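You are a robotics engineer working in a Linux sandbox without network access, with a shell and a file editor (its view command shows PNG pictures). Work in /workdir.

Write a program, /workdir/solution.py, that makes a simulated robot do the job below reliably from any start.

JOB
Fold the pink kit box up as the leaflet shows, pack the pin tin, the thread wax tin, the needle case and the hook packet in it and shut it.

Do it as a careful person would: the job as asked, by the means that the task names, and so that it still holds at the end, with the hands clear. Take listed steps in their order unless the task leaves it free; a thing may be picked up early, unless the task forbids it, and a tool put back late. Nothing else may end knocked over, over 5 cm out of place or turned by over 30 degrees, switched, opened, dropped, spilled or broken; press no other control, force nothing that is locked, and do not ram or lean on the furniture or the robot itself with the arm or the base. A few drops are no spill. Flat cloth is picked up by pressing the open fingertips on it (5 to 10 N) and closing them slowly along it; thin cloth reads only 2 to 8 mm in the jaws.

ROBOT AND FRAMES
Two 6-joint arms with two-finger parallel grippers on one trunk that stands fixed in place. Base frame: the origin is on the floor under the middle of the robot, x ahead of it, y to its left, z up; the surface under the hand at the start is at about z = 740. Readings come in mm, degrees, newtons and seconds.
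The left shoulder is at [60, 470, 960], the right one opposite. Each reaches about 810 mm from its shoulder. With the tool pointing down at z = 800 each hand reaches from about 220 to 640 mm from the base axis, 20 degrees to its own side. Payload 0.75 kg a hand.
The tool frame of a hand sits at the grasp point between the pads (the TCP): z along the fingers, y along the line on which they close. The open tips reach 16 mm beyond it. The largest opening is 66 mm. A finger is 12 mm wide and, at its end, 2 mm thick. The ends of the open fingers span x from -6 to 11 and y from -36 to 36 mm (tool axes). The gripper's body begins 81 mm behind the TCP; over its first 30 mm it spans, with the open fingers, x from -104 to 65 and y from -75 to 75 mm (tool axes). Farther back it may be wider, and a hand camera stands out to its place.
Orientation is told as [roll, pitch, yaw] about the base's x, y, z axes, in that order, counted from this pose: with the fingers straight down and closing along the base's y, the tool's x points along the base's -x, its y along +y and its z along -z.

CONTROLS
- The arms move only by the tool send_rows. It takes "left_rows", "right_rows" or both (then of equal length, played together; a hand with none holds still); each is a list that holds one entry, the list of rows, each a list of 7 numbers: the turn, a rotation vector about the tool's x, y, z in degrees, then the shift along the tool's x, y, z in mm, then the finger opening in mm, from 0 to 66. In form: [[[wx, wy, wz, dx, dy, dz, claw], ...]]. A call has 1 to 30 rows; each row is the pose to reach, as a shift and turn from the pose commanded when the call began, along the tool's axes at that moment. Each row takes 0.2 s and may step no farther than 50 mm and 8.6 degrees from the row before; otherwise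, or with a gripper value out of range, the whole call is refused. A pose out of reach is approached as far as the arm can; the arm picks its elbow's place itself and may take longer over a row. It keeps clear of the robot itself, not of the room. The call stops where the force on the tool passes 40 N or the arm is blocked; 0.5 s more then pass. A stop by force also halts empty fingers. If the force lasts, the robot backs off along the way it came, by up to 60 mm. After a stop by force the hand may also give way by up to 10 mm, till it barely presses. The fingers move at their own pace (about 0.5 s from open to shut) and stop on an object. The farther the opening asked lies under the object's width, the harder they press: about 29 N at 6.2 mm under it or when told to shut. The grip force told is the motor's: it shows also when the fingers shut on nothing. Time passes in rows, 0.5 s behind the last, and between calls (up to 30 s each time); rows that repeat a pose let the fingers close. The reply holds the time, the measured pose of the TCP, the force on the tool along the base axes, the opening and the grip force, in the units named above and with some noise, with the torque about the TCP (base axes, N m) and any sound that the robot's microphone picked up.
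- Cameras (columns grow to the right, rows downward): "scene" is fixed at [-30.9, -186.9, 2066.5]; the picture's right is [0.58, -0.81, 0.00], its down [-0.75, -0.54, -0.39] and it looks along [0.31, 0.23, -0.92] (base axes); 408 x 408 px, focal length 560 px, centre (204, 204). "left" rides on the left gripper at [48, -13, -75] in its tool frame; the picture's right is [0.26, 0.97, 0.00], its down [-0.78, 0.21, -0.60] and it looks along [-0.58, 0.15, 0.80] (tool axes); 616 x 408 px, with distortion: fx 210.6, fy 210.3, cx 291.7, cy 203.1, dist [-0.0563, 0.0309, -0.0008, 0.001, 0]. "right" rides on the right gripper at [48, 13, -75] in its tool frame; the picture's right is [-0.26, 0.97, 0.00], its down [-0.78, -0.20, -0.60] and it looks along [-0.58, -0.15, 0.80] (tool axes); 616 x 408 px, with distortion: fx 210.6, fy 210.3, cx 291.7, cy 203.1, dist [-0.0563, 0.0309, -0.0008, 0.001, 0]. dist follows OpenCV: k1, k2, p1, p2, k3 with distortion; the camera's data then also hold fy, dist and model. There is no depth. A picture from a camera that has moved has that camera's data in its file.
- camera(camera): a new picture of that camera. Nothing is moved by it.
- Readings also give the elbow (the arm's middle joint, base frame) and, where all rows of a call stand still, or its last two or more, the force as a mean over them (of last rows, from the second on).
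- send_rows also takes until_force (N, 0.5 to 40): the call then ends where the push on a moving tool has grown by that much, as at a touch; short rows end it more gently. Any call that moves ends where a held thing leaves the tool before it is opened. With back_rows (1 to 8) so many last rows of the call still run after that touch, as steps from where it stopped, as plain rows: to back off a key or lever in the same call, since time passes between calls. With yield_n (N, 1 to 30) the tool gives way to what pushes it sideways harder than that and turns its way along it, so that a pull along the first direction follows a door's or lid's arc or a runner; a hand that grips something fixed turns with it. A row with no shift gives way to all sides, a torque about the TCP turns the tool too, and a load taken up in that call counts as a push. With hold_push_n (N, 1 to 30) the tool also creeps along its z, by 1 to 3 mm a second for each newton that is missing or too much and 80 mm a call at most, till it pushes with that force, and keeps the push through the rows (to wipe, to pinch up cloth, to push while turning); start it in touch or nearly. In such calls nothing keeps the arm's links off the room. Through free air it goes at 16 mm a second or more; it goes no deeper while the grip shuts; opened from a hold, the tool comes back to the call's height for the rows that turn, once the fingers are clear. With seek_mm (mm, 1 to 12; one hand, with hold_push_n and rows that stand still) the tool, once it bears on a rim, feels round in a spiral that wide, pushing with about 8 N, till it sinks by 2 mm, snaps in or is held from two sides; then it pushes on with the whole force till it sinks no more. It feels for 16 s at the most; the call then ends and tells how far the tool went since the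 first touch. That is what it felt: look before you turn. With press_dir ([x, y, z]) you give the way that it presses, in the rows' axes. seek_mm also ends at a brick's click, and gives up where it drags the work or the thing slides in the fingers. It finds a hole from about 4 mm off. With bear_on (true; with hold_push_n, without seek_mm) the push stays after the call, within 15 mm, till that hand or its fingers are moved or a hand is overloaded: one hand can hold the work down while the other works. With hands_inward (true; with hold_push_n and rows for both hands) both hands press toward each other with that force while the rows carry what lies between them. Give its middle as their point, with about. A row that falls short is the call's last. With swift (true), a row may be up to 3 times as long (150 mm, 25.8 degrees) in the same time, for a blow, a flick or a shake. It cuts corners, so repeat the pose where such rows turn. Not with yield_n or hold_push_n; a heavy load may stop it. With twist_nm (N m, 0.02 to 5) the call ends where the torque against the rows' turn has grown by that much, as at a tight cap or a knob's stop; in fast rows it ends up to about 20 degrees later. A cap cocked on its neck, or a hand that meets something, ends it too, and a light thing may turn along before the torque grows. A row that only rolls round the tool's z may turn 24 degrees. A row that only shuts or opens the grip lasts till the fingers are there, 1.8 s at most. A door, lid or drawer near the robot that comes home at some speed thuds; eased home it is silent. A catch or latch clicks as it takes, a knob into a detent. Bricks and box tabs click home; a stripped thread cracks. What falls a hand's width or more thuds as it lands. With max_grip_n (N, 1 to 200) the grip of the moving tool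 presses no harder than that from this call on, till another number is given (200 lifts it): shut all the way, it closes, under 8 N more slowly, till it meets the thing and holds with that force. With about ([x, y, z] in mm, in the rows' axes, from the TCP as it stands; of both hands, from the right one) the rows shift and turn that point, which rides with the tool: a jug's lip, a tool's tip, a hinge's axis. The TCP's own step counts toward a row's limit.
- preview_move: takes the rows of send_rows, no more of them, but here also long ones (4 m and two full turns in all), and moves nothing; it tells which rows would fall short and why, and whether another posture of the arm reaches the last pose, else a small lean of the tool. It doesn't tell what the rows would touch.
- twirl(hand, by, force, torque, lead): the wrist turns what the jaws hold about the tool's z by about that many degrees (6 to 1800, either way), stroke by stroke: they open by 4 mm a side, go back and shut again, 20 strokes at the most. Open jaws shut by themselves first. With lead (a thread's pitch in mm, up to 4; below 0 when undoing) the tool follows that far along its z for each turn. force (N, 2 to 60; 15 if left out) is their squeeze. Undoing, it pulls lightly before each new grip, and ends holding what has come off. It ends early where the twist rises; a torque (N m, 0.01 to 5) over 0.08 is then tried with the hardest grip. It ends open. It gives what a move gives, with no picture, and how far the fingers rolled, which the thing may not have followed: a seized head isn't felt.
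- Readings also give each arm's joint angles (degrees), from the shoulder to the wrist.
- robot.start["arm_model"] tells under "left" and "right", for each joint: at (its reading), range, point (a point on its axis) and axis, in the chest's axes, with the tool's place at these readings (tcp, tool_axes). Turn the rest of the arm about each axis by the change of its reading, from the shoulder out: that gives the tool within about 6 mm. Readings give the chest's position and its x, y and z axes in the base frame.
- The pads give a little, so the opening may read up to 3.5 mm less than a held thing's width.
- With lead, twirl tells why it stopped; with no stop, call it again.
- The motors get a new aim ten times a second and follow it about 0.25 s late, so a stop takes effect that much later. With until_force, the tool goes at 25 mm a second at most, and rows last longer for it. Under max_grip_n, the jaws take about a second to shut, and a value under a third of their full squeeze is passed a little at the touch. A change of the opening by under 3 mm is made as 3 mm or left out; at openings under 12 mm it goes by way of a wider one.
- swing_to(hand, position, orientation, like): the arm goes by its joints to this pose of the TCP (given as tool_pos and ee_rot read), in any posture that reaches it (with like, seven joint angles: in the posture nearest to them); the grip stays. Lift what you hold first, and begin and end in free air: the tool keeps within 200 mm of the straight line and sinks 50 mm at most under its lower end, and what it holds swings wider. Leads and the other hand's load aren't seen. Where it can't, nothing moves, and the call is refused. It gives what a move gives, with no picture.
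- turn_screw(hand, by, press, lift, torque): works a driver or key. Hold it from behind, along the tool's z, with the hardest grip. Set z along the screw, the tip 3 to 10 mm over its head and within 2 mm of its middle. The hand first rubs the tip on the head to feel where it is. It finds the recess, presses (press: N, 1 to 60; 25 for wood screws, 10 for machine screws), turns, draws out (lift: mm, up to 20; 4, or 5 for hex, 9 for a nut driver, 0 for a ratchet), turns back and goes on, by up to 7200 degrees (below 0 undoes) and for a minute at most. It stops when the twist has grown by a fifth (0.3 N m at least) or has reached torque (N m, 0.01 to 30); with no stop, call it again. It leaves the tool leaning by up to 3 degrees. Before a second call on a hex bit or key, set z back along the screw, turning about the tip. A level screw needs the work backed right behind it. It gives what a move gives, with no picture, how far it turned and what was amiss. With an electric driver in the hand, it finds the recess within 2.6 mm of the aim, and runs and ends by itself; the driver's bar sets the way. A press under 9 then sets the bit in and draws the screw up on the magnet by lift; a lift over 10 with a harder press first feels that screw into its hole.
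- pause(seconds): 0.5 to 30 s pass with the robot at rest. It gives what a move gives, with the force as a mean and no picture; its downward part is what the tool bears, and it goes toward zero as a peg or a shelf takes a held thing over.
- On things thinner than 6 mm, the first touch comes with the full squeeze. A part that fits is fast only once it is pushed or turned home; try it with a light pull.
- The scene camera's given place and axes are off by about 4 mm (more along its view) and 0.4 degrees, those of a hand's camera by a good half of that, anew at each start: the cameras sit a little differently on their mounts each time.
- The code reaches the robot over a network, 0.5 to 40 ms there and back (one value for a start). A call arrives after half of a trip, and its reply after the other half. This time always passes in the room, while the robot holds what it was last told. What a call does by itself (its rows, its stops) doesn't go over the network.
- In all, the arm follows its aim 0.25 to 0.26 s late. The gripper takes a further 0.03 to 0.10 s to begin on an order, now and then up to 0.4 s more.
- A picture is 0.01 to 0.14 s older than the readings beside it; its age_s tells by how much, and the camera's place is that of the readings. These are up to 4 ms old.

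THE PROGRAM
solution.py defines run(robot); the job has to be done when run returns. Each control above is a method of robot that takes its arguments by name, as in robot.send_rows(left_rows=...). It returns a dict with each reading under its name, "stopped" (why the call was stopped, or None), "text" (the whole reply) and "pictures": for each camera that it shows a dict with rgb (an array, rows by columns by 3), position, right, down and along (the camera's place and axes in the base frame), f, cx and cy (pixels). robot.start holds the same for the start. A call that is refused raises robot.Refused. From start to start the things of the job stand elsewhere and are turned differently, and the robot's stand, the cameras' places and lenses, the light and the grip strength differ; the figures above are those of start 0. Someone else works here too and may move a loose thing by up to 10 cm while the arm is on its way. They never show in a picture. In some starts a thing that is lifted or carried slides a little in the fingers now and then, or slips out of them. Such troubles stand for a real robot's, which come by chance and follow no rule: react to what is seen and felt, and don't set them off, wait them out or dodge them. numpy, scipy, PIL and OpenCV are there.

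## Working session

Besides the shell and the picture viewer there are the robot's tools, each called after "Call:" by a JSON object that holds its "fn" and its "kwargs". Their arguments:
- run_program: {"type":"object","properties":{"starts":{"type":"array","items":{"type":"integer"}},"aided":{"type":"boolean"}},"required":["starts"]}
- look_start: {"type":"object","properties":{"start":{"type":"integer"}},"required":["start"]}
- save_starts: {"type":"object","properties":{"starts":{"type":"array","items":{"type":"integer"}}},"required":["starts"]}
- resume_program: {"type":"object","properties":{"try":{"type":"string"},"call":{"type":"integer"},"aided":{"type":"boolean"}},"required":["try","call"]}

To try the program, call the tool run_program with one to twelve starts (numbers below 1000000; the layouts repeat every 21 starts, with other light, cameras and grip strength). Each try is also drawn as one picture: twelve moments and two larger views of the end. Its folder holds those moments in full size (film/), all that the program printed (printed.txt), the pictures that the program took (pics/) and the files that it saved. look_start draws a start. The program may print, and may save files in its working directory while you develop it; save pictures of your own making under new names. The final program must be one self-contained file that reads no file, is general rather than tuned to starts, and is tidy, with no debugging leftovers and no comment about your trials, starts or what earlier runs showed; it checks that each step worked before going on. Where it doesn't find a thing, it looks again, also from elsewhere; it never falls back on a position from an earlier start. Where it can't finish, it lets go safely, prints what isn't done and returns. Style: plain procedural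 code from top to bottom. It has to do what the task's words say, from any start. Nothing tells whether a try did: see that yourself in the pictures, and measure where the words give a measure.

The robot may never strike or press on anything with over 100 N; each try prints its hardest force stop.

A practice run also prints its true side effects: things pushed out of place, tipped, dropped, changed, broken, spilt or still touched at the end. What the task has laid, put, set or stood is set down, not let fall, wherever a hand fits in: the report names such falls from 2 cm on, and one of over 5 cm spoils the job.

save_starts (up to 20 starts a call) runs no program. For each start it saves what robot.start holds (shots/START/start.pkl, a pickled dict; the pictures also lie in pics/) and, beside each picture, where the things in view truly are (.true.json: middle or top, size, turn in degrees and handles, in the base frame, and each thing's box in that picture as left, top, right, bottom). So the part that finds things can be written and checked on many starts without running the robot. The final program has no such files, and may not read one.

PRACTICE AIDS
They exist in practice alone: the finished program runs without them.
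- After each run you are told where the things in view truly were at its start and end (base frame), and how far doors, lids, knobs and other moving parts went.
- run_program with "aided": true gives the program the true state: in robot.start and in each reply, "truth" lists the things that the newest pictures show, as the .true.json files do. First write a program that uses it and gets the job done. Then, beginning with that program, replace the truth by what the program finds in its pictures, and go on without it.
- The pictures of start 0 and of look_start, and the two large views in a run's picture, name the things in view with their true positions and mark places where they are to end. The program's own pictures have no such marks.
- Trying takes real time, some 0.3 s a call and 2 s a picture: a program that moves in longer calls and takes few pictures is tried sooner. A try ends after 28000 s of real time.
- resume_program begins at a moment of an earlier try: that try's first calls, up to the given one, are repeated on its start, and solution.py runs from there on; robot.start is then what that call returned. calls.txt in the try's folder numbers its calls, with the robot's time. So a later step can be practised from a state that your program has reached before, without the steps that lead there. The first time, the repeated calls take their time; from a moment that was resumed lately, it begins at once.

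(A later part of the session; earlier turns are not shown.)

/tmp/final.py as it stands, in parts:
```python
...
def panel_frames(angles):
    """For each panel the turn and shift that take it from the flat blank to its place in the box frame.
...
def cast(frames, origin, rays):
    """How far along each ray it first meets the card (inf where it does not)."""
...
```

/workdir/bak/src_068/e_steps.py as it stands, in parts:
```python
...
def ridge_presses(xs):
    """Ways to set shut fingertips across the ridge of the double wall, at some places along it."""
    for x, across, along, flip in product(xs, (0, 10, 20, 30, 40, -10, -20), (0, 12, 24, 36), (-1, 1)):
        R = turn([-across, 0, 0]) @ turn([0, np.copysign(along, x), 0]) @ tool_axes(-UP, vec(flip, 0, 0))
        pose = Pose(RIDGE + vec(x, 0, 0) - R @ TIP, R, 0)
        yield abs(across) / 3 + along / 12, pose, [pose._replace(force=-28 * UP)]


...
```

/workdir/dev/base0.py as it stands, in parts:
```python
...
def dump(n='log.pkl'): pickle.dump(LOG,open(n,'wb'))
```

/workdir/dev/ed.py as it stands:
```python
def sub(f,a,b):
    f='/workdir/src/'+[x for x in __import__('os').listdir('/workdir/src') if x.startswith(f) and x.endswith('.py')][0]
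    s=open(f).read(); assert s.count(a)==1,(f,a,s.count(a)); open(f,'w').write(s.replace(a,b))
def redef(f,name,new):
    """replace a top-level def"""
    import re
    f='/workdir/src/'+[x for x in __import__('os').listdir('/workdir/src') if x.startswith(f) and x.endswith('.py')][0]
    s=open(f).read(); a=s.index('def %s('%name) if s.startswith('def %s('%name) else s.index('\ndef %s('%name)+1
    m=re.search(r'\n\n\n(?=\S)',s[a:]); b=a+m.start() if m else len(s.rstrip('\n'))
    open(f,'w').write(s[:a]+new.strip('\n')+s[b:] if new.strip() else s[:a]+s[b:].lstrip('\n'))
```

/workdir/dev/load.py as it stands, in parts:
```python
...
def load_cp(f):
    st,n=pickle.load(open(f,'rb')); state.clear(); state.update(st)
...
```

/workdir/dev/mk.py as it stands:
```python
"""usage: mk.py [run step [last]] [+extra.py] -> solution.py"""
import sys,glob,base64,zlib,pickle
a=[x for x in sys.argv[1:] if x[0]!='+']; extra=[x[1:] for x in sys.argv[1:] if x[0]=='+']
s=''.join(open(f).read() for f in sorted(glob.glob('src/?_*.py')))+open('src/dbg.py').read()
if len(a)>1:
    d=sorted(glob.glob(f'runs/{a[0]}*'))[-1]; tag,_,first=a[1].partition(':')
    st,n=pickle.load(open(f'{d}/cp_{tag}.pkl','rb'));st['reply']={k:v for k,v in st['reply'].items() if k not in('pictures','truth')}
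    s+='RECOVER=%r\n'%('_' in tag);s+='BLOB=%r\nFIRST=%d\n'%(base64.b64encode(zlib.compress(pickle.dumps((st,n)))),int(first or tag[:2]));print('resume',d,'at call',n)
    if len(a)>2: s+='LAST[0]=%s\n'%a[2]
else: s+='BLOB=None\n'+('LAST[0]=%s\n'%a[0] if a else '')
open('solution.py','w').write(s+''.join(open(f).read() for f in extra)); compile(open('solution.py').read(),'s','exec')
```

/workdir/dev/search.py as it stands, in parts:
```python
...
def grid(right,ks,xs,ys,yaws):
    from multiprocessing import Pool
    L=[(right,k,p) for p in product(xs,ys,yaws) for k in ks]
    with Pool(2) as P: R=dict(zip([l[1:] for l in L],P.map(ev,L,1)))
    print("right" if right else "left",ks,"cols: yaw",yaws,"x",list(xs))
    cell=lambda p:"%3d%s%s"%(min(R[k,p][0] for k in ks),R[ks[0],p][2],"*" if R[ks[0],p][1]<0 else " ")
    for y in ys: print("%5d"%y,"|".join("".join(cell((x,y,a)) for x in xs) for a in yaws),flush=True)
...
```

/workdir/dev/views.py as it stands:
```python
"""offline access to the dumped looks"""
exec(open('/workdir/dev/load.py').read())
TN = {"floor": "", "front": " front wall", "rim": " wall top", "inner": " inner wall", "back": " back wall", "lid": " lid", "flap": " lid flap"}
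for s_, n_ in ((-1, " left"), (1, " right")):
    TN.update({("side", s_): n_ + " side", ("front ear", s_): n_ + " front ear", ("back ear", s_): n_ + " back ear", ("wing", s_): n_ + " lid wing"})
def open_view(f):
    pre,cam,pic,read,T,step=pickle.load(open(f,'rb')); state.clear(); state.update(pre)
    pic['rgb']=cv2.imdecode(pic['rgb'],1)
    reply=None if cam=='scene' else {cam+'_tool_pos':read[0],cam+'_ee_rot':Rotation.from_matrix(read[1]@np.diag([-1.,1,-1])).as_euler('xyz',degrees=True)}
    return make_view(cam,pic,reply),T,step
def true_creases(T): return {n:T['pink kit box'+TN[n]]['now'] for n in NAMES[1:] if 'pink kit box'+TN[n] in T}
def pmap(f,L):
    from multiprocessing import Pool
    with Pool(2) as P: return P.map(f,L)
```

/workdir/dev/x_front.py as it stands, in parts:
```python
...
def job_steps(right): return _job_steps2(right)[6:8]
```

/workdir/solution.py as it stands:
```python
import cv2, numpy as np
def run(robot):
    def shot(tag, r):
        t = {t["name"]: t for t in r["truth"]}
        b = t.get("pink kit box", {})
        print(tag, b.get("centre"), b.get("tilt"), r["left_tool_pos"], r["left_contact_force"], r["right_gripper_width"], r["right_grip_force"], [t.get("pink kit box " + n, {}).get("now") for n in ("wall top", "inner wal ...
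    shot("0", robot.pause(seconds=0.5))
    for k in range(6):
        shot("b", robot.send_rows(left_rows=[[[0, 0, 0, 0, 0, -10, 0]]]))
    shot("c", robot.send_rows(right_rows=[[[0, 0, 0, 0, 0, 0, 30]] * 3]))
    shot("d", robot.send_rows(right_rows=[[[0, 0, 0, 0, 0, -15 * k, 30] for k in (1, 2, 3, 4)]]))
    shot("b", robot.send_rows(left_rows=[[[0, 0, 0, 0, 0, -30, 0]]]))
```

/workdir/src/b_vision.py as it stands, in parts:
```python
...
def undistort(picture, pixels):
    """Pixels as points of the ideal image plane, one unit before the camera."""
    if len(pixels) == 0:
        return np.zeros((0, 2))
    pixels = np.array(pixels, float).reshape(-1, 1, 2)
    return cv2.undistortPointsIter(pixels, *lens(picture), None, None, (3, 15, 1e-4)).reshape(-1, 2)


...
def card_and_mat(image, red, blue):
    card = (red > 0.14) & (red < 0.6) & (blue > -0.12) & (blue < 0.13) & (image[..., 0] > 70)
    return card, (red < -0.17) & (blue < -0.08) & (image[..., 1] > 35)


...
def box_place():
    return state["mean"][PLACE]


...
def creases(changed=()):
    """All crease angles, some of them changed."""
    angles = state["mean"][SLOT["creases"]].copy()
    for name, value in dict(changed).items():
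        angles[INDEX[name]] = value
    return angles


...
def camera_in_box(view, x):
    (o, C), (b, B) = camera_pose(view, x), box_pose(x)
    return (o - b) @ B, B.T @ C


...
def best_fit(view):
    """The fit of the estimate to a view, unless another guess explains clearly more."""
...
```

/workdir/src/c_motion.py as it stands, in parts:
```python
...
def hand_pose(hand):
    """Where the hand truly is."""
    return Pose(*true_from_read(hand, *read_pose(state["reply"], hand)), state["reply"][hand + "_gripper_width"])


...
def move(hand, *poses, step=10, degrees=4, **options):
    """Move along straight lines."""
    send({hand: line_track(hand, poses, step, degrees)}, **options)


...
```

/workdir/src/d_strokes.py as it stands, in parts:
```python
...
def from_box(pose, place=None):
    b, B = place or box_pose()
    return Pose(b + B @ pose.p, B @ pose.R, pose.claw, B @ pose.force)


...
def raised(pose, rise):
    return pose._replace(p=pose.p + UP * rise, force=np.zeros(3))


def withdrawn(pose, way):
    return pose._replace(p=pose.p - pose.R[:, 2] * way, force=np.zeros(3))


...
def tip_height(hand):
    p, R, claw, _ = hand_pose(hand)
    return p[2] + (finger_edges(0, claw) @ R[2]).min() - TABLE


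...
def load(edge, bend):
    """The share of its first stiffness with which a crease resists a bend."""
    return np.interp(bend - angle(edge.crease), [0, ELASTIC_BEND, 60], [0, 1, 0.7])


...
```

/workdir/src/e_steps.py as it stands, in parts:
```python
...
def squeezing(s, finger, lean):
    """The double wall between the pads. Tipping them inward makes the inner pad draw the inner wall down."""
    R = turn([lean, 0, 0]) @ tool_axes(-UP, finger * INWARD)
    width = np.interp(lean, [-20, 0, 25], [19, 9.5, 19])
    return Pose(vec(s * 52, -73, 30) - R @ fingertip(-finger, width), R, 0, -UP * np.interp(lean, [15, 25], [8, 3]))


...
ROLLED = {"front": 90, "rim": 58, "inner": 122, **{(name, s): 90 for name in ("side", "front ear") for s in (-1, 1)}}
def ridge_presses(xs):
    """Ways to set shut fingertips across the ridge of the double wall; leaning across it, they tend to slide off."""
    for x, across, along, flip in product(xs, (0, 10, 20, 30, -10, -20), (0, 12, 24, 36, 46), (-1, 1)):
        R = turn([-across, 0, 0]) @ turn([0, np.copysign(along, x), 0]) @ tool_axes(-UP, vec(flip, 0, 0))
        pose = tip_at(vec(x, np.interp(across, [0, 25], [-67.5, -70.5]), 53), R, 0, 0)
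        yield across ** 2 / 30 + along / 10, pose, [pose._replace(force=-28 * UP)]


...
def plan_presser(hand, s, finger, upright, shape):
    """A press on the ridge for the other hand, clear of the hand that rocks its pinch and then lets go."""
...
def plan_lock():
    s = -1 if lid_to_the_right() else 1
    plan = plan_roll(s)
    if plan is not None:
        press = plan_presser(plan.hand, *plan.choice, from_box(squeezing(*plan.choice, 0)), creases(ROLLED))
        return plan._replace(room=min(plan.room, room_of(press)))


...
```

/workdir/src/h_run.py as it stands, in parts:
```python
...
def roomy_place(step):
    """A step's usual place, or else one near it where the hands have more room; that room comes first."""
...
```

```bash
cd /workdir && cat dev/lib.py; cat > /tmp/v1.py <<'EOF'
exec(open('/workdir/dev/views.py').read())
import glob
def one(f):
    v,T,step=open_view(f)
    fit=best_fit(v); x=fit.mean
    mat = card_and_mat(*v["colours"])[1]
    rows, cols = (grid.ravel() for grid in np.mgrid[:mat.shape[0]:10, :mat.shape[1]:10])
    o, C = camera_in_box(v, x)
    rays = np.c_[undistort(v["picture"], np.c_[cols, rows]), np.ones(len(rows))] @ C.T
    covered = np.isfinite(cast(panel_frames(x[SLOT["creases"]]), o, rays))
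    return f,step,v['camera'],int(mat[rows,cols][covered].sum()),int(covered.sum()),round(fit.share,2),len(v['edges'][0])
L=sorted(glob.glob('runs/099_*/v_*.pkl'))
print(len(L))
R=pmap(one,L)
pickle.dump(R,open('/tmp/R.pkl','wb'))
R.sort(key=lambda r:-(r[3]/(10+r[4]/4)))
for r in R[:30]: print(r)
EOF
time timeout 560 python3 /tmp/v1.py
```

```text
import glob,pickle,sys
exec(''.join(open(f).read() for f in sorted(glob.glob('/workdir/src/?_*.py'))))
np.set_printoptions(precision=2,suppress=True,linewidth=200)
def jac(h,q):
    p,R=forward(h,q);J=np.zeros((6,6))
    for j in range(6):
        p1,R1=forward(h,q+1e-3*(np.arange(6)==j));J[:,j]=np.r_[(p1-p)/1000,np.radians(rotvec(R1@R.T))]/np.radians(1e-3)
    return J
1207
real	9m20.009s
user	0m0.628s
sys	0m0.099s
```

```bash
cd /workdir && pkill -f v1.py; ps aux --sort=-%cpu | head -5; cat > /tmp/v2.py <<'EOF'
exec(open('/workdir/dev/views.py').read())
import glob,time
cv2.setNumThreads(1)
def one(f):
    v,T,step=open_view(f)
    fit=best_fit(v); x=fit.mean
    mat = card_and_mat(*v["colours"])[1]
    rows, cols = (grid.ravel() for grid in np.mgrid[:mat.shape[0]:10, :mat.shape[1]:10])
    o, C = camera_in_box(v, x)
    rays = np.c_[undistort(v["picture"], np.c_[cols, rows]), np.ones(len(rows))] @ C.T
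    covered = np.isfinite(cast(panel_frames(x[SLOT["creases"]]), o, rays))
    return f,step,v['camera'],int(mat[rows,cols][covered].sum()),int(covered.sum()),round(fit.share,2),len(v['edges'][0])
L=sorted(glob.glob('runs/099_*/v_*.pkl'))[int(sys.argv[1])::2]
for f in L: print(*one(f),flush=True)
EOF
export OMP_NUM_THREADS=1 OPENBLAS_NUM_THREADS=1
(timeout 500 python3 /tmp/v2.py 0 > /tmp/r0.txt &) ; timeout 500 python3 /tmp/v2.py 1 > /tmp/r1.txt; sleep 5; wc -l /tmp/r0.txt /tmp/r1.txt; cat /tmp/r0.txt /tmp/r1.txt | awk '{print $4/(10+$5/4), $0}' | sort -rn | head -30
```

```text
USER       PID %CPU %MEM    VSZ   RSS TTY      STAT START   TIME COMMAND
root     19158  0.6  0.0      0     0 ?        I    01:00   0:38 [kdamond.0]
root         1  0.4  0.3  68620 15508 ?        S<Ll Dec29   5:59 /process_api --firecracker-init --addr 0.0.0.0:2024 --max-ws-buffer-size 32768 --block-local-connections --log-vsock-port 5002 --control-vsock-port 5001 --listen-vsock-port 2024 --tcp-readiness-only --auth-required
root     20572  0.1  0.0      0     0 ?        I    02:36   0:00 [kworker/1:0-mm_percpu_wq]
  593 /tmp/r0.txt
  603 /tmp/r1.txt
 1196 total
3.57009 runs/099_start2116/v_278.pkl 8 right 764 816 1.0 0
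1.87669 runs/099_start2116/v_298.pkl 9 right 312 625 1.0 0
1.82107 runs/099_start2116/v_288.pkl 9 right 229 463 1.0 0
1.8126 runs/099_start2116/v_290.pkl 9 right 295 611 1.0 0
1.76876 runs/099_start2116/v_280.pkl 9 right 218 453 1.0 0
1.76582 runs/099_start2116/v_282.pkl 9 right 279 592 1.0 0
1.76031 runs/099_start2116/v_296.pkl 9 right 224 469 1.0 0
0.112676 runs/099_start2114/v_551.pkl 17 left 2 31 1.0 4
0.097561 runs/099_start2112/v_584.pkl 17 left 1 1 1.0 0
0.0831758 runs/099_start2112/v_232.pkl 5 right 22 1018 0.58 536
0.0616246 runs/099_start2114/v_602.pkl 20 left 11 674 0.94 213
0.0523256 runs/099_start2123/v_566.pkl 20 left 9 648 0.96 230
0.0446927 runs/099_start2117/v_544.pkl 20 left 6 497 0.9 222
0.0444444 runs/099_start2111/v_602.pkl 20 left 6 500 0.92 258
0.0424403 runs/099_start2123/v_443.pkl 13 right 8 714 0.87 342
0.0375235 runs/099_start2112/v_340.pkl 8 left 5 493 0.97 318
0.037234 runs/099_start2111/v_604.pkl 20 left 7 712 0.97 256
0.037037 runs/099_start2113/v_559.pkl 20 left 5 500 0.93 255
0.0357143 runs/099_start2116/v_273.pkl 8 right 5 520 0.89 248
0.0356347 runs/099_start2112/v_521.pkl 13 right 4 409 0.92 149
0.0338983 runs/099_start2113/v_143.pkl 3 right 4 432 0.79 505
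0.0332871 runs/099_start2117/v_546.pkl 20 left 6 681 0.98 196
0.0298507 runs/099_start2114/v_480.pkl 13 right 6 764 0.85 395
0.0295749 runs/099_start2110/v_617.pkl 20 left 4 501 0.9 250
0.0294659 runs/099_start2115/v_327.pkl 8 left 4 503 0.96 336
0.0294118 runs/099_start2114/v_600.pkl 20 left 4 504 0.91 267
0.0276498 runs/099_start2117/v_443.pkl 13 right 3 394 0.9 68
0.0274725 runs/099_start2110/v_619.pkl 20 left 5 688 0.99 256
0.0272109 runs/099_start2111/v_514.pkl 14 scene 1 107 0.99 250
0.027088 runs/099_start2111/v_501.pkl 13 right 3 403 0.94 62
```

```bash
cd /workdir && cat > /tmp/p2.py <<'EOF'
exec(open('/workdir/dev/ed.py').read())
redef('d_','let_up','''
def let_up(*hands):
    """End a press; from a wall's top the fingertips are drawn along their length, as they may have bitten into it."""
    for hand in hands or HANDS:
        if state["hold", hand] is not None:
            here, state["hold", hand] = hand_pose(hand)._replace(claw=state["claw", hand]), None
            way = [raised(here, 60)] if tip_height(hand) < 15 else [withdrawn(raised(here, 2), 15), withdrawn(raised(here, 12), 45)]
            move(hand, here, *way, step=15)
''')
EOF
python3 /tmp/p2.py && python3 dev/mk.py 099_start2116 08 10
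```

```text
resume runs/099_start2116 at call 222
```

Call:
{"fn": "resume_program", "kwargs": {"try": "099_start2116", "call": 222, "aided": true}}

```text
start 2116: the program ran to its end; ended at 657 s after 86 calls; force stops 0; side effects: kitbox on the floor; picture: runs/103_start2116/film.png
truly, at the start (base frame, mm): pink kit box middle [392.0, -114.0, 741.0], turned 10.0 degrees; pin tin middle [516.0, 343.0, 757.0], turned -76.0 degrees; pink kit box inside top [392.0, -112.0, 743.0], turned 10.0 degrees; thread wax tin middle [536.0, 265.0, 757.0], turned -76.0 degrees; needle case middle [453.0, 285.0, 757.0], turned -72.0 degrees; hook packet middle [383.0, 267.0, 757.0], turned -81.0 degrees; pink kit box left lid wing middle [251.0, 54.0, 741.0], turned to 0.0 degrees (shut 90.0, open 0.0); pink kit box left back ear middle [257.0, -41.0, 741.0], turned to 0.0 degrees (shut 90.0, open 0.0); pink kit box back wall middle [376.0, -19.0, 741.0], turned to -0.0 degrees (shut 90.0, open 0.0); pink kit box lid middle [360.0, 70.0, 741.0], turned to 0.0 degrees (shut 90.0, open 0.0); pink kit box left side middle [274.0, -134.0, 741.0], turned to 0.0 degrees (shut 90.0, open 0.0); pink kit box lid flap middle [345.0, 155.0, 741.0], turned to 0.0 degrees (shut 90.0, open 0.0); pink kit box right lid wing middle [468.0, 92.0, 741.0], turned to 0.0 degrees (shut 90.0, open 0.0); notions board middle [458.0, 287.0, 744.0], turned -76.0 degrees; pink kit box right back ear middle [495.0, 1.0, 741.0], turned to 0.0 degrees (shut 90.0, open 0.0); pink kit box left front ear middle [291.0, -230.0, 741.0], turned to -0.0 degrees (shut 90.0, open 0.0)
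truly, at the end (base frame, mm): pink kit box middle [340.0, 773.0, 2.0], turned -169.0 degrees; pin tin middle [516.0, 343.0, 757.0], turned -76.0 degrees; pink kit box inside top [340.0, 772.0, 3.0], turned -169.0 degrees; thread wax tin middle [536.0, 265.0, 757.0], turned -76.0 degrees; needle case middle [453.0, 285.0, 757.0], turned -72.0 degrees; hook packet middle [383.0, 267.0, 757.0], turned -81.0 degrees; notions board middle [458.0, 287.0, 744.0], turned -76.0 degrees
truly, parts that move: pink kit box left lid wing turns from 90 (shut) to 0 (open) degrees: 0 at the start, 0 to 0.2 on the way, 0.2 at the end; pink kit box left back ear turns from 90 (shut) to 0 (open) degrees: 0 at the start, -11.2 to 147.5 on the way, 84.7 at the end; pink kit box back wall turns from 90 (shut) to 0 (open) degrees: -0 at the start, -1.2 to 2.4 on the way, 0.3 at the end; pink kit box lid turns from 90 (shut) to 0 (open) degrees: 0 at the start, -0.2 to 0.9 on the way, -0.2 at the end; pink kit box left side turns from 90 (shut) to 0 (open) degrees: 0 at the start, 0 to 139.9 on the way, 81.9 at the end; pink kit box lid flap turns from 90 (shut) to 0 (open) degrees: 0 at the start, 0 to 0.1 on the way, 0.1 at the end; pink kit box right lid wing turns from 90 (shut) to 0 (open) degrees: 0 at the start, 0 to 1.4 on the way, 1.2 at the end; pink kit box right back ear turns from 90 (shut) to 0 (open) degrees: 0 at the start, -7.3 to 141 on the way, 80.7 at the end
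STOP the box is nowhere to be seen
```

```bash
cd /workdir && cut -c1-230 runs/103_start2116/dbg.txt | tail -60; echo; grep -n "" runs/099_start2116/dbg.txt | sed -n '/CP 08/,/CP 09/p' | cut -c1-230 | tail -30
```

```text
===== click the inner wall down 0
CP 08 call 222 t=445
PLAN 22/10 r (1, 1) hold ((-122, 25), array([1. , -0.3]), -1)
[226] look left 0.95/264 EST [390.3 -116.9 -24.7] front=38 rim=11 inner=50 ssi-=81 fea-=80 bea-=86 ssi+=78 fea+=81 bea+=81 TRUE (386,-121,2,-24) front=39 rim=7 inner=53 ssi-=79 fea-=81 bea-=85 bea+=82
[230] look left 0.97/92 EST [390.4 -116.2 -24.4] front=38 rim=11 inner=50 ssi-=91 fea-=80 bea-=86 ssi+=78 fea+=81 bea+=81 TRUE (385,-122,1,-25) front=39 rim=7 inner=53 ssi-=90 fea-=86 bea-=85 bea+=82
[232] look right 0.93/232 EST [390.8 -117.2 -24.3] front=39 rim=11 inner=50 ssi-=90 fea-=80 bea-=86 ssi+=78 fea+=80 bea+=81 TRUE (385,-122,1,-25) front=39 rim=7 inner=53 ssi-=90 fea-=86 bea-=85 ssi+=77 fea+=81
[234] key 1 r tip[52.3 -114. 58.2] err[0.4 -1.9 -1.9] F12 w64.0 g0.1 (385,-122,1,-25) front=43 rim=7 inner=53 ssi-=90 fea-=87 bea-=85 ssi+=77 fea+=81
[235] key 2 r tip[53. -85.7 67.2] err[0.6 -3. -3.4] F14 w64.0 g0.1 (385,-122,1,-25) front=66 rim=8 inner=58 ssi-=90 fea-=88 bea-=85 ssi+=76 fea+=82 bea+=82
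[236] key 3 r tip[52.9 -61.6 60.2] err[0.4 -3.7 -3.8] F15 w64.0 g0.4 (385,-122,1,-25) front=82 rim=11 inner=74 ssi-=91 fea-=89 bea-=85 ssi+=76 fea+=87 bea+=82
[237] key 4 r tip[51.8 -55.7 58.6] err[-0. -2.4 -2.8] F16 w51.9 g0.5 (385,-122,1,-25) front=85 rim=12 inner=76 ssi-=91 fea-=89 bea-=85 ssi+=92 fea+=90 bea+=82
[238] key 5 r tip[51.3 -46.2 49.9] err[-0.2 -3.2 -3.4] F15 w49.1 g1.2 (385,-122,1,-25) front=90 rim=16 inner=92 ssi-=91 fea-=90 bea-=85 ssi+=92 fea+=90 bea+=82
[239] key 6 r tip[51.5 -46.6 39.2] err[-0.2 -0.2 -3.5] F16 w46.4 g0.9 (385,-122,1,-25) front=83 rim=16 inner=115 ssi-=91 fea-=89 bea-=85 ssi+=92 fea+=90 bea+=82
[240] key 7 r tip[51.5 -46.9 37.2] err[-0.4 6.9 2.9] F19 w46.0 g0.0 (385,-122,1,-25) front=84 rim=14 inner=119 ssi-=91 fea-=89 bea-=85 ssi+=92 fea+=90 bea+=82
[241] key 8 r tip[50.5 -50.5 35.5] err[-1.9 3.8 -0.3] F16 w60.8 g0.9 (383,-124,1,-26) front=86 rim=14 inner=122 ssi-=91 fea-=89 bea-=85 ssi+=91 fea+=89 bea+=82
[242] key 9 r tip[51.7 -52.5 34.3] err[-0.9 2.3 -0.6] F11 w61.2 g0.2 (383,-124,1,-26) front=86 rim=14 inner=123 ssi-=91 fea-=89 bea-=85 ssi+=91 fea+=90 bea+=82
[243] key 10 r tip[51.6 -55.3 32.4] err[-0.2 -0.2 -2.5] F11 w35.5 g0.5 (382,-125,1,-27) front=86 rim=14 inner=124 ssi-=91 fea-=90 bea-=85 ssi+=91 fea+=90 bea+=82
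[244] key 11 r tip[51.9 -62.1 28.1] err[0. -3.6 -4.5] F12 w19.1 g10.7 (382,-125,1,-27) front=91 rim=17 inner=138 ssi-=91 fea-=90 bea-=85 ssi+=90 fea+=90 bea+=81
[246] shut r tip[52.5 -62. 28.8] err[0.6 -5.3 -8.6] F8 w17.6 g21.7 (383,-124,2,-26,t1) front=91 rim=20 inner=137 ssi-=91 fea-=90 bea-=85 ssi+=90 fea+=90 bea+=81
[247] upright r tip[52.3 -67.6 23.2] err[0.3 -4.5 -6.7] F12 w10.5 g23.6 (383,-124,1,-26) front=91 rim=45 inner=128 ssi-=91 fea-=90 bea-=85 ssi+=91 fea+=90 bea+=81
[254] settle r tip[52.1 -72.7 21.9] err[0.1 0. 0.] F18 w8.2 g22.6 (382,-124,1,-25) front=91 rim=59 inner=120 ssi-=92 fea-=90 bea-=85 ssi+=91 fea+=90 bea+=81
PLAN 15/10 l [-40 -68] l46
[257] look left 1.00/98 EST [390.2 -118.6 -25.1] front=90 rim=58 inner=122 ssi-=90 fea-=90 bea-=86 ssi+=90 fea+=90 bea+=81 TRUE (383,-124,2,-25) front=91 rim=59 inner=120 ssi-=92 fea-=90 bea-=85 ssi+=91 fea+=90 bea+=81
[259] look left 0.99/34 EST [390.2 -118.4 -25.] front=90 rim=58 inner=122 ssi-=90 fea-=90 bea-=86 ssi+=90 fea+=90 bea+=81 TRUE (383,-124,2,-25) front=91 rim=59 inner=120 ssi-=92 fea-=90 bea-=85 ssi+=91 fea+=90 bea+=81
[260] landed l tip[-39.4 -67.7 54.3] err[0.4 -0.7 1.1] F17 w0.0 g18.8 (383,-124,2,-25) front=91 rim=59 inner=120 ssi-=92 fea-=90 bea-=85 ssi+=91 fea+=90 bea+=81
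[261] bears l tip[-39.6 -67.7 53.8] err[-0.2 -0.1 -0.4] F29 w0.0 g19.1 (383,-124,2,-25) front=90 rim=59 inner=120 ssi-=92 fea-=90 bea-=85 ssi+=91 fea+=90 bea+=81
[262] lean -6 r tip[53.3 -67.5 20.7] err[-0.3 0.4 -1.3] F16 w9.4 g23.8 (382,-124,1,-25) front=90 rim=66 inner=114 ssi-=92 fea-=90 bea-=85 ssi+=91 fea+=90 bea+=81
[263] lean -12 r tip[53.1 -68. 19.1] err[-0.5 0.1 -2.] F15 w11.7 g23.4 (382,-124,1,-25) front=90 rim=72 inner=108 ssi-=92 fea-=90 bea-=85 ssi+=91 fea+=90 bea+=81
[264] lean -18 r tip[52.8 -67.9 16.9] err[-0.7 -0.1 -3.2] F16 w14.8 g23.7 (382,-124,1,-25) front=90 rim=76 inner=104 ssi-=92 fea-=90 bea-=85 ssi+=91 fea+=90 bea+=81
[265] lean -24 r tip[52.6 -67.8 14.7] err[-0.9 -0.6 -4.4] F20 w18.3 g24.2 (382,-124,1,-25) front=90 rim=77 inner=103 ssi-=92 fea-=90 bea-=85 ssi+=91 fea+=90 bea+=81
[266] pressed l tip[-39.9 -67.1 51.4] err[0.1 -0.1 -0.] F37 w0.0 g18.8 (382,-124,1,-25) front=90 rim=78 inner=103 ssi-=92 fea-=90 bea-=85 ssi+=91 fea+=90 bea+=81
[267] heard: click, click
[268] upright r tip[53.1 -67.6 15.6] err[-0.4 -0.8 -7.] F17 w9.0 g6.1 (382,-124,2,-25) front=90 rim=80 inner=101 ssi-=92 fea-=90 bea-=85 ssi+=91 fea+=90 bea+=81
[273] look right 0.93/259 EST [365.1 -118.6 -27.3] front=89 rim=85 inner=95 ssi-=91 fea-=90 bea-=86 ssi+=90 fea+=90 bea+=81 TRUE (351,-114,24,-29,t6) front=90 rim=77 inner=102 back=1 lid=1 ssi-=92 fea-=90 bea-=85 ssi+=89 fea+=90 b
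MISHAP the box does not look as expected
===== click the inner wall down 1
CP 08_1 call 279 t=548
find_box scene False back [(89, 0.87), (93, 0.86)] 62 [365.1 -118.6 -27.3] front=89 rim=85 inner=95 ssi-=91 fea-=90 bea-=86 ssi+=90 fea+=90 bea+=81 TRUE (216,458,165,-97,t96) front=44 rim=42 inner=71 ssi-=82 ssi+=80
find_box left False floor [(59, 0.44), (59, 0.44)] 184 [365.1 -118.6 -27.3] front=89 rim=85 inner=95 ssi-=91 fea-=90 bea-=86 ssi+=90 fea+=90 bea+=81 TRUE (216,458,165,-97,t96) front=44 rim=42 inner=71
find_box right False floor [(10, 1.0), (10, 1.0)] 0 [365.1 -118.6 -27.3] front=89 rim=85 inner=95 ssi-=91 fea-=90 bea-=86 ssi+=90 fea+=90 bea+=81 TRUE (215,458,165,-97,t95) front=44 rim=42 inner=71
find_box left False floor [(5, 1.0), (5, 1.0)] 0 [365.1 -118.6 -27.3] front=89 rim=85 inner=95 ssi-=91 fea-=90 bea-=86 ssi+=90 fea+=90 bea+=81 TRUE (317,617,-41,-137,t71) front=48 rim=36 inner=71 ssi+=81 fea+=82
[286] heard: thud
find_box right False floor [(15, 1.0), (10, 1.0)] 0 [365.1 -118.6 -27.3] front=89 rim=85 inner=95 ssi-=91 fea-=90 bea-=86 ssi+=90 fea+=90 bea+=81 TRUE (340,773,-738,-169)
find_box left False floor [(0, 1.0), (0, 1.0)] 0 [365.1 -118.6 -27.3] front=89 rim=85 inner=95 ssi-=91 fea-=90 bea-=86 ssi+=90 fea+=90 bea+=81 TRUE (340,773,-738,-169)
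find_box right False floor [(0, 1.0), (0, 1.0)] 0 [365.1 -118.6 -27.3] front=89 rim=85 inner=95 ssi-=91 fea-=90 bea-=86 ssi+=90 fea+=90 bea+=81 TRUE (340,773,-738,-169)
find_box left False floor [(0, 1.0), (0, 1.0)] 0 [365.1 -118.6 -27.3] front=89 rim=85 inner=95 ssi-=91 fea-=90 bea-=86 ssi+=90 fea+=90 bea+=81 TRUE (340,773,-738,-169)
find_box right False floor [(5, 1.0), (5, 1.0)] 0 [365.1 -118.6 -27.3] front=89 rim=85 inner=95 ssi-=91 fea-=90 bea-=86 ssi+=90 fea+=90 bea+=81 TRUE (340,773,-738,-169)
find_box left False floor [(10, 1.0), (10, 1.0)] 0 [365.1 -118.6 -27.3] front=89 rim=85 inner=95 ssi-=91 fea-=90 bea-=86 ssi+=90 fea+=90 bea+=81 TRUE (340,773,-738,-169)
find_box right False floor [(0, 1.0), (0, 1.0)] 0 [365.1 -118.6 -27.3] front=89 rim=85 inner=95 ssi-=91 fea-=90 bea-=86 ssi+=90 fea+=90 bea+=81 TRUE (340,773,-738,-169)
STOP the box is nowhere to be seen

147:[235] key 2 r tip[52.9 -85.9 67.1] err[0.6 -3.3 -3.5] F14 w64.0 g0.0
148:[236] key 3 r tip[52.7 -61.1 59.8] err[0.4 -3. -4.1] F16 w64.4 g0.8
149:[237] key 4 r tip[51.7 -55.1 58.4] err[-0.1 -1.8 -3.1] F15 w51.9 g0.5
150:[238] key 5 r tip[51.4 -46.1 50.] err[-0.1 -3. -3.3] F15 w49.1 g0.7
151:[239] key 6 r tip[51.8 -47. 39.4] err[0.1 -0.7 -3.4] F15 w46.4 g1.2
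152:[240] key 7 r tip[51.4 -47.3 37.] err[-0.4 6.5 2.7] F23 w46.0 g0.0
153:[241] key 8 r tip[50.3 -50.9 34.8] err[-1.8 3.1 -0.7] F16 w62.0 g0.4
154:[242] key 9 r tip[52.3 -52.8 33.8] err[-0.1 1.6 -1.2] F13 w62.0 g0.7
155:[243] key 10 r tip[51.6 -55.7 31.1] err[-0.3 -0.6 -3.7] F11 w35.5 g1.2
156:[244] key 11 r tip[51.3 -59.4 29.5] err[-0.6 -3.9 -4.4] F13 w25.7 g4.3
157:[246] shut r tip[52.7 -62.1 28.6] err[0.8 -5.8 -8.9] F9 w18.3 g20.5
158:[247] upright r tip[52.2 -68.8 21.6] err[0.3 -5.4 -8.3] F12 w10.1 g21.4
159:[254] settle r tip[52.3 -73. 20.7] err[0.1 -0. 0.] F19 w8.2 g16.9
160:PLAN 15/10 l [-40 -68] l46
161:[257] look left 1.00/93 EST [390.2 -117.8 -25.2] front=90 rim=58 inner=122 ssi-=90 fea-=90 bea-=86 ssi+=90 fea+=90 bea+=81 TRUE
162:[259] look left 1.00/30 EST [390.6 -118. -25.3] front=90 rim=58 inner=122 ssi-=91 fea-=90 bea-=86 ssi+=90 fea+=90 bea+=81 TRUE
163:[260] landed l tip[-38.4 -68.4 54.4] err[1.1 -1.1 1.2] F16 w0.0 g19.1
164:[261] bears l tip[-38.6 -68.4 53.8] err[-0.1 0. -0.5] F29 w0.0 g19.0
165:[262] lean -6 r tip[53.8 -67.1 19.5] err[-0.8 0.1 -1.2] F17 w9.4 g19.4
166:[263] lean -12 r tip[53.8 -67. 18.] err[-0.8 0.1 -1.8] F18 w12.1 g23.4
167:[264] heard: click, click
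168:[264] lean -18 r tip[53.7 -67.1 16.] err[-0.8 -0.3 -2.9] F18 w15.2 g24.4
169:[265] lean -24 r tip[53.7 -67.2 13.7] err[-0.9 -1. -4.1] F21 w18.7 g24.3
170:[266] pressed l tip[-38.8 -67.6 51.6] err[0.2 -0.3 0.5] F10 w0.0 g19.2
171:[268] upright r tip[54.2 -67.5 14.9] err[-0.4 -1.5 -6.5] F15 w9.0 g7.1
172:[273] look right 0.89/248 EST [365.8 -116. -25.5] front=89 rim=85 inner=95 ssi-=91 fea-=90 bea-=86 ssi+=90 fea+=90 bea+=81 TRUE
173:[278] look right 1.00/0 EST [365.8 -116. -25.5] front=89 rim=85 inner=95 ssi-=91 fea-=90 bea-=86 ssi+=90 fea+=90 bea+=81 TRUE
174:DONE click the inner wall down EST [365.8 -116. -25.5] front=89 rim=85 inner=95 ssi-=91 fea-=90 bea-=86 ssi+=90 fea+=90 bea+=81 TRUE
175:===== press the inner wall home 0
176:CP 09 call 278 t=545
```

```bash
cd /workdir && cat runs/102_start2116/printed.txt | cut -c1-200; tail -14 runs/102_start2116/calls.txt | cut -c1-200; echo; cat runs/101_start2116/printed.txt | cut -c1-200;  echo; sed -n 262,282p runs/103_start2116/calls.txt | cut -c1-250; ls runs/103_start2116/
```

```text
0 [384.0, -124.0, 742.0] 0 [323.0, -148.3, 798.1] [2.0, 0.9, 6.2] 9.0 7.3 [79.8, 100.6] None
b [383.0, -123.0, 741.0] 0 [321.8, -144.9, 798.1] [11.0, -26.8, 0.7] 9.0 7.6 [79.7, 100.7] None
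b [379.0, -118.0, 742.0] 0 [317.6, -139.3, 798.3] [12.2, -29.7, -2.4] 9.4 7.6 [79.7, 100.7] None
b [375.0, -114.0, 742.0] 0 [312.7, -134.4, 798.6] [12.3, -30.1, -5.1] 9.8 9.2 [79.7, 100.7] None
b [378.0, -121.0, 742.0] 0 [301.1, -130.7, 799.7] [9.0, -23.6, -6.1] 9.4 7.6 [79.7, 100.7] None
b [378.0, -122.0, 742.0] 0 [300.9, -125.1, 801.1] [11.8, -24.9, -8.8] 9.0 7.5 [79.7, 100.7] None
b [378.0, -122.0, 742.0] 0 [300.9, -118.3, 805.3] [14.2, -24.5, -12.9] 9.0 7.2 [79.7, 100.7] None
c [378.0, -122.0, 742.0] 0 [300.5, -117.9, 805.7] [14.8, -23.7, -11.8] 30.0 0.1 [77.8, 101.1] None
d [378.0, -122.0, 742.0] 0 [300.3, -117.8, 805.9] [13.5, -20.9, -12.5] 30.0 0.1 [77.8, 101.1] None
b [378.0, -122.0, 742.0] 0 [266.2, -119.8, 836.9] [3.4, -20.6, -4.7] 30.0 0.0 [77.8, 101.1] None
265 520.4 s send_rows
266 521.4 s send_rows
267 523.6 s send_rows
268 526.8 s send_rows
269 527.8 s pause
270 528.5 s send_rows
271 529.2 s send_rows
272 529.9 s send_rows
273 530.6 s send_rows
274 531.4 s send_rows
275 532.1 s send_rows
276 533.8 s send_rows
277 535.1 s send_rows
278 535.8 s send_rows

a [352.0, -112.0, 766.0] 6 [78.4, 100.6]
b [323.0, -105.0, 790.0] 11 [78.4, 100.6]
c [317.0, -101.0, 785.0] 10 [78.4, 100.6]

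262 517.0 s send_rows
263 518.2 s send_rows
264 519.3 s send_rows
265 520.4 s send_rows
266 521.3 s send_rows
267 523.5 s send_rows
268 526.6 s send_rows
269 529.9 s send_rows
270 531.3 s send_rows
271 533.6 s send_rows
272 535.1 s send_rows
273 535.1 s camera
274 537.5 s swing_to
275 543.1 s send_rows
276 543.8 s swing_to
277 547.9 s send_rows
278 547.9 s camera
279 549.6 s camera
280 553.4 s send_rows
281 553.4 s camera
282 558.0 s camera
calls.txt
cp_08.pkl
cp_08_1.pkl
dbg.txt
film
film.png
o_226_left.png
o_230_left.png
o_232_right.png
o_257_left.png
o_259_left.png
o_273_right.png
o_278_right.png
o_279_scene.png
o_308_scene.png
pics
printed.txt
solution.py
v_226.pkl
v_230.pkl
v_232.pkl
v_257.pkl
v_259.pkl
v_273.pkl
v_278.pkl
```

```bash
cd /workdir && for d in runs/09[3-9]_*; do awk -v d=$(basename $d) '/===== click/{on=1} /===== press the inner/{on=0} on&&/^PLAN.* l[0-9]+$/{pl=$0} on&&/pressed [lr] tip/{pr=$0; sub(/ err.*F/," F",pr); sub(/ w0.*/,"",pr)} on&&/upright [lr] tip/{up=$0; match($0,/\([0-9]+,[-0-9]+,[-0-9]+,[-0-9]+[,t0-9]*\)/); b=substr($0,RSTART,RLENGTH); f=1} on&&f&&pr&&/ look /{match($0,/TRUE \([^)]*\)/); print d, pl, "|", pr, "|", b, substr($0,RSTART,RLENGTH); f=0; pr=""}' $d/dbg.txt 2>/dev/null; done | sed 's/_start/ /' | cut -c1-170
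```

```text
093 42 PLAN 12/9 l [-40 -69] l37 | [325] pressed l tip[-40.4 -66.9 49.] F16 | (385,-125,1,-25) TRUE (384,-125,2,-26)
093 46 PLAN 19/15 r [85 -68] l12 | [317] pressed r tip[84.3 -69.5 50.1] F37 | (402,39,2,-158) TRUE (403,39,2,-158,t1)
093 46 PLAN 16/10 r [40 -68] l36 | [470] pressed r tip[41.1 -66.4 50.5] F11 | (386,52,1,-156) TRUE (385,52,2,-156)
093 77 PLAN 14/9 r [40 -68] l36 | [349] pressed r tip[40.9 -68.8 50.9] F9 | (384,38,2,-156) TRUE (384,39,2,-155)
093 85 PLAN 13/13 l [-40 -69] l37 | [310] pressed l tip[-40.5 -66.4 49.2] F11 | (385,-126,1,-27) TRUE (385,-126,2,-27)
093 89 PLAN 13/10 l [-40 -69] l37 | [328] pressed l tip[-40.1 -67.3 50.7] F9 | (383,-120,2,-26) TRUE (383,-121,2,-27)
093 94 PLAN 13/11 l [-40 -69] l37 | [358] pressed l tip[-38.2 -67.7 50.5] F13 | (386,-126,1,-25) TRUE (386,-126,2,-25)
095 2102 PLAN 15/9 r [40 -68] l36 | [376] pressed r tip[40.8 -66.5 49.4] F9 | (388,43,1,-157) TRUE (388,43,2,-158)
095 2103 PLAN 13/11 l [-40 -69] l37 | [365] pressed l tip[-38.7 -65.4 49.9] F23 | (395,-124,2,-28) TRUE (395,-124,2,-28)
095 2104 PLAN 19/11 r [85 -68] l12 | [376] pressed r tip[84. -64.5 51.9] F7 | (398,42,2,-158) TRUE (398,42,2,-158)
095 2107 PLAN 13/11 l [-40 -69] l37 | [293] pressed l tip[-40.7 -66.4 49.7] F9 | (398,-121,2,-27) TRUE (398,-121,2,-27)
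096 46 PLAN 16/12 r [40 -68] l36 | [420] pressed r tip[42.1 -67. 52.] F11 | (378,42,1,-155) TRUE (378,41,2,-155)
099 2110 PLAN 13/14 l [-40 -69] l37 | [342] pressed l tip[-40.7 -68.3 52.2] F31 |  
099 2110 PLAN 13/14 l [-40 -69] l37 | [360] pressed l tip[-41.5 -69. 50.8] F29 |  
099 2111 PLAN 13/12 l [-40 -69] l37 | [348] pressed l tip[-40. -63.7 48.5] F29 |  
099 2112 PLAN 13/12 l [-40 -69] l37 | [355] pressed l tip[-39.9 -68.9 51.3] F15 |  
099 2113 PLAN 13/15 l [-40 -69] l37 | [290] pressed l tip[-39.4 -66.2 49.8] F28 |  
099 2114 PLAN 10/7 r [40 -68] l36 | [344] pressed r tip[41.6 -66.8 51.1] F12 |  
099 2115 PLAN 13/10 l [-40 -69] l37 | [342] pressed l tip[-40.5 -68.6 50.1] F9 |  
099 2116 PLAN 15/10 l [-40 -68] l46 | [266] pressed l tip[-38.8 -67.6 51.6] F10 |  
099 2117 PLAN 3/11 l [-40 -70] l41 | [283] pressed l tip[-40.6 -70.3 50.4] F32 |  
099 2118 PLAN 13/13 l [-40 -69] l37 | [331] pressed l tip[-40.1 -66.6 49.3] F21 |  
099 2119 PLAN 13/10 l [-40 -69] l37 | [334] pressed l tip[-40.9 -67.9 50.8] F12 |  
099 2120 PLAN 13/13 l [-40 -69] l37 | [295] pressed l tip[-40.3 -67.5 51.7] F17 |  
099 2123 PLAN 16/13 r [40 -68] l36 | [316] pressed r tip[42.9 -67.4 49.8] F12 |  
```

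```bash
cd /workdir && for d in runs/0[6-9]*_*; do [ -f $d/dbg.txt ] && awk -v d=$(basename $d) '/===== click/{on=1} /===== press the inner/{on=0} on&&/^PLAN.* l[0-9]+$/{print d, $NF}' $d/dbg.txt; done > /tmp/leans.txt; awk '{print $2}' /tmp/leans.txt | sort | uniq -c; grep -E "l4[5-9]|l5" /tmp/leans.txt
```

```text
      2 l0
      6 l12
      2 l15
      5 l24
     27 l25
      1 l31
      3 l35
     16 l36
     45 l37
     11 l38
      6 l41
      1 l45
      5 l46
060_start0 l46
060_start5 l46
064_start10 l45
068_start16 l46
072_start16 l46
099_start2116 l46
```

```bash
cd /workdir && for d in 060_start0 060_start5 064_start10 068_start16 072_start16; do echo $d; awk '/===== click/{on=1} /===== (press the inner|fold the back)/{on=0} on&&/^PLAN.* l[0-9]+$/{f=1} on&&f' runs/$d/dbg.txt | grep -E "PLAN|pressed|upright|look|heard|MISHAP" | sed -E 's/EST.*TRUE/TRUE/; s/ (ssi|fea|bea).*//' | tail -7 | cut -c1-170; done
```

```text
060_start0
[280] look left 0.94/279 TRUE (381,-127,5,-19,t1) front=91 rim=58 inner=121 back=-1
[282] look left 0.89/349 TRUE (382,-127,5,-19,t1) front=91 rim=58 inner=121 back=-1
[289] pressed l tip[-39.2 -65.2 45.7] err[-0.2 0.8 -0.2] F25 w0.0 g22.5 (382,-129,1,-20) front=90 rim=64 inner=115
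[291] upright r tip[56.8 -68.6 24.9] err[-0.1 -1.8 -2.7] F12 w8.9 g6.7 (381,-129,1,-20) front=90 rim=66 inner=114
[295] heard: click, click
[297] pressed l tip[-39.5 -63.5 41.8] err[0.1 0.2 -0.2] F31 w0.0 g22.5 (381,-129,1,-20) front=90 rim=81 inner=99
MISHAP stopped in row 12 (left hand): the force on the tool passed its limit at 60 N (the readings are from after the stop); the commanded pose is now the measured one
060_start5
[305] pressed l tip[-40.2 -67.8 47.7] err[0.1 0.1 0.] F26 w0.0 g22.5 (384,-122,1,-21) front=90 rim=64 inner=115
[307] upright r tip[56.7 -68.9 24.1] err[0.1 -0.8 -4.2] F15 w9.0 g9.7 (384,-121,1,-21) front=90 rim=71 inner=109
[310] heard: click, click
[313] pressed l tip[-40.6 -67. 45.6] err[-0. 0.1 0.] F27 w0.0 g22.2 (384,-122,1,-21) front=90 rim=83 inner=97
[315] upright r tip[56.6 -69.9 24.8] err[-0.1 -1.8 -3.5] F14 w9.0 g10.2 (384,-122,1,-21) front=90 rim=84 inner=96
[320] look right 0.95/356 TRUE (384,-122,2,-21) front=89 rim=89 inner=90
[325] look scene 0.99/491 TRUE (384,-122,2,-21) front=89 rim=89 inner=90
064_start10
[297] look left 0.98/475 TRUE (379,-129,1,-21) front=91 rim=59 inner=121
[299] look left 0.96/470 TRUE (379,-129,1,-21) front=91 rim=59 inner=121
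[304] heard: click, click
[306] pressed l tip[-57.8 -67.6 50.6] err[-0.3 0.5 -0.1] F11 w0.0 g21.8 (379,-129,1,-21) front=90 rim=80 inner=100
[308] upright r tip[53. -66.4 17.2] err[-1.2 -1.7 -5.1] F12 w9.0 g9.4 (379,-130,2,-21) front=90 rim=80 inner=100
[313] look right 0.94/327 TRUE (378,-131,2,-21) front=90 rim=79 inner=100
[318] look right 0.99/371 TRUE (378,-131,2,-21) front=90 rim=79 inner=100
068_start16
MISHAP the wall top did not close over the ears
PLAN 22/23 r (1, 1) hold ((-122, 25), array([1. , -0.3]), -1)
[359] look left 0.99/258 TRUE (382,-119,1,-19) front=52 rim=12 inner=81
[363] look left 0.96/142 TRUE (379,-119,1,-19) front=51 rim=12 inner=81
[365] look right 1.00/270 TRUE (379,-119,1,-19) front=51 rim=12 inner=81
[380] upright r tip[57.7 -47.9 36.3] err[5.3 4.8 6.1] F17 w30.3 g33.4 (379,-119,1,-19) front=85 rim=-4 inner=131
MISHAP the wall top did not close over the ears
072_start16
[421] look left 1.00/64 TRUE (390,-125,2,-26) front=90 rim=72 inner=108
[423] look left 0.99/52 TRUE (390,-125,2,-26,t1) front=90 rim=72 inner=108
[426] heard: click, click
[430] pressed l tip[-39.5 -65.9 50.8] err[-0.2 -0.1 0.7] F24 w0.0 g23.9 (390,-125,2,-26) front=90 rim=84 inner=96
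[432] upright r tip[52.2 -64.8 19.1] err[-0.5 -1. -6.2] F13 w9.2 g6.7 (390,-125,2,-26) front=90 rim=84 inner=96
[437] look right 0.93/208 TRUE (389,-125,2,-27) front=89 rim=83 inner=96
[442] look right 0.96/447 TRUE (389,-125,2,-27) front=89 rim=83 inner=96
```

```bash
cd /workdir && cp bak/src_098/d_strokes.py bak/src_098/e_steps.py src/ && cat > /tmp/p3.py <<'EOF'
exec(open('/workdir/dev/ed.py').read())
sub('e_','(0, 12, 24, 36, 46)','(0, 12, 24, 36)')
sub('e_','''"""Ways to set shut fingertips across the ridge of the double wall; leaning across it, they tend to slide off."""''',
 '''"""Ways to set shut fingertips across the ridge of the double wall.

    Leaning across it they tend to slide off; leaning far along it, their edge would bite into the card."""''')
EOF
python3 /tmp/p3.py; diff -r src bak/src_098; cat > /tmp/t1.py <<'EOF'
exec(open('/workdir/dev/load.py').read())
import glob,time
for d in sorted(glob.glob('runs/099_*')):
    load_cp(d+'/cp_08.pkl')
    for h in HANDS: state["hold", h] = None
    t=time.time()
    step=job_steps(state['right'])[8]
    p=plan_lock()
    press = plan_presser(p.hand, *p.choice, from_box(squeezing(*p.choice, 0)), creases(ROLLED))
    room,goal=roomy_place(step)
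    print(d, box_place(), 'here room',round(p.room,1), 'press',round(press.room,1), round(np.degrees(np.arccos(-press.choice.R[2,2]))), 'goal',goal,round(room,1), round(time.time()-t),flush=True)
EOF
OMP_NUM_THREADS=1 timeout 500 python3 /tmp/t1.py
```

```text
diff -r src/b_vision.py bak/src_098/b_vision.py
260,269d259
< def card_is_missing(view, x):
<     """Whether the mat shows in much of the picture's area in which an estimate has card."""
<     mat = card_and_mat(*view["colours"])[1]
<     rows, cols = (grid.ravel() for grid in np.mgrid[:mat.shape[0]:10, :mat.shape[1]:10])
<     o, C = camera_in_box(view, x)
<     rays = np.c_[undistort(view["picture"], np.c_[cols, rows]), np.ones(len(rows))] @ C.T
<     covered = np.isfinite(cast(panel_frames(x[SLOT["creases"]]), o, rays))
<     return mat[rows, cols][covered].sum() > 10 + covered.sum() / 4
< 
< 
diff -r src/c_motion.py bak/src_098/c_motion.py
186c186
<     if view["fit"].share < 0.62 or card_is_missing(view, view["fit"].mean):
---
>     if view["fit"].share < 0.62:
diff -r src/e_steps.py bak/src_098/e_steps.py
229,232c229,230
<     """Ways to set shut fingertips across the ridge of the double wall.
< 
<     Leaning across it they tend to slide off; leaning far along it, their edge would bite into the card."""
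<     for x, across, along, flip in product(xs, (0, 10, 20, 30, -10, -20), (0, 12, 24, 36), (-1, 1)):
---
>     """Ways to set shut fingertips across the ridge of the double wall; leaning across it, they tend to slide off."""
>     for x, across, along, flip in product(xs, (0, 10, 20, 30, -10, -20), (0, 12, 24, 36, 46), (-1, 1)):
runs/099_start2110 [ 390.49 -114.83  334.68] here room 11.4 press 11.4 37 goal [ 388. -119.  -26.] 11.4 1
runs/099_start2111 [ 388.16 -119.67  -26.34] here room 11.4 press 11.4 37 goal [ 388. -119.  -26.] 11.4 1
runs/099_start2112 [ 389.73 -119.58  -26.42] here room 11.4 press 11.4 37 goal [ 388. -119.  -26.] 9.7 1
runs/099_start2113 [ 392.89 -116.78  -26.26] here room 11.4 press 11.4 37 goal [ 388. -119.  -26.] 10.2 1Traceback (most recent call last):
  File "/tmp/t1.py", line 9, in <module>
    press = plan_presser(p.hand, *p.choice, from_box(squeezing(*p.choice, 0)), creases(ROLLED))
                         ^^^^^^
AttributeError: 'NoneType' object has no attribute 'hand'
```

```bash
cd /workdir && cat > /tmp/t1.py <<'EOF'
exec(open('/workdir/dev/load.py').read())
import glob,time
for d in sorted(glob.glob('runs/099_*'))[4:]:
    load_cp(d+'/cp_08.pkl')
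    for h in HANDS: state["hold", h] = None
    t=time.time()
    step=job_steps(state['right'])[8]
    here=box_place()
    room,goal=roomy_place(step)
    state['mean'][PLACE]=goal
    p=plan_lock()
    press = plan_presser(p.hand, *p.choice, from_box(squeezing(*p.choice, 0)), creases(ROLLED))
    print(d, here, 'press',round(press.room,1), round(np.degrees(np.arccos(-press.choice.R[2,2]))), 'goal',goal,round(room,1), round(time.time()-t),flush=True)
EOF
OMP_NUM_THREADS=1 timeout 500 python3 /tmp/t1.py; python3 dev/mk.py 099_start2116 08 10
```

```text
runs/099_start2114 [384.84 -42.08 167.46] press 9.6 36 goal [397.  30. 203.] 9.6 1
runs/099_start2115 [ 389.97 -118.24  -25.92] press 11.4 37 goal [ 388. -119.  -26.] 11.4 1
runs/099_start2116 [ 391.32 -117.4   -24.99] press 11.4 37 goal [ 388. -119.  -26.] 11.4 1
runs/099_start2117 [ 386.79 -120.15  -24.84] press 11.7 41 goal [ 388. -137.  -26.] 11.7 3
runs/099_start2118 [ 388.56 -119.94  334.38] press 11.4 37 goal [ 388. -119.  -26.] 11.4 1
runs/099_start2119 [ 389.09 -121.5   -25.83] press 9.8 37 goal [ 388. -119.  -26.] 9.8 1
runs/099_start2120 [ 391.45 -115.52  -25.41] press 11.4 37 goal [ 388. -119.  -26.] 11.4 1
runs/099_start2123 [384.41 -36.51 167.85] press 11.4 36 goal [397.  39. 203.] 11.4 1
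resume runs/099_start2116 at call 222
```

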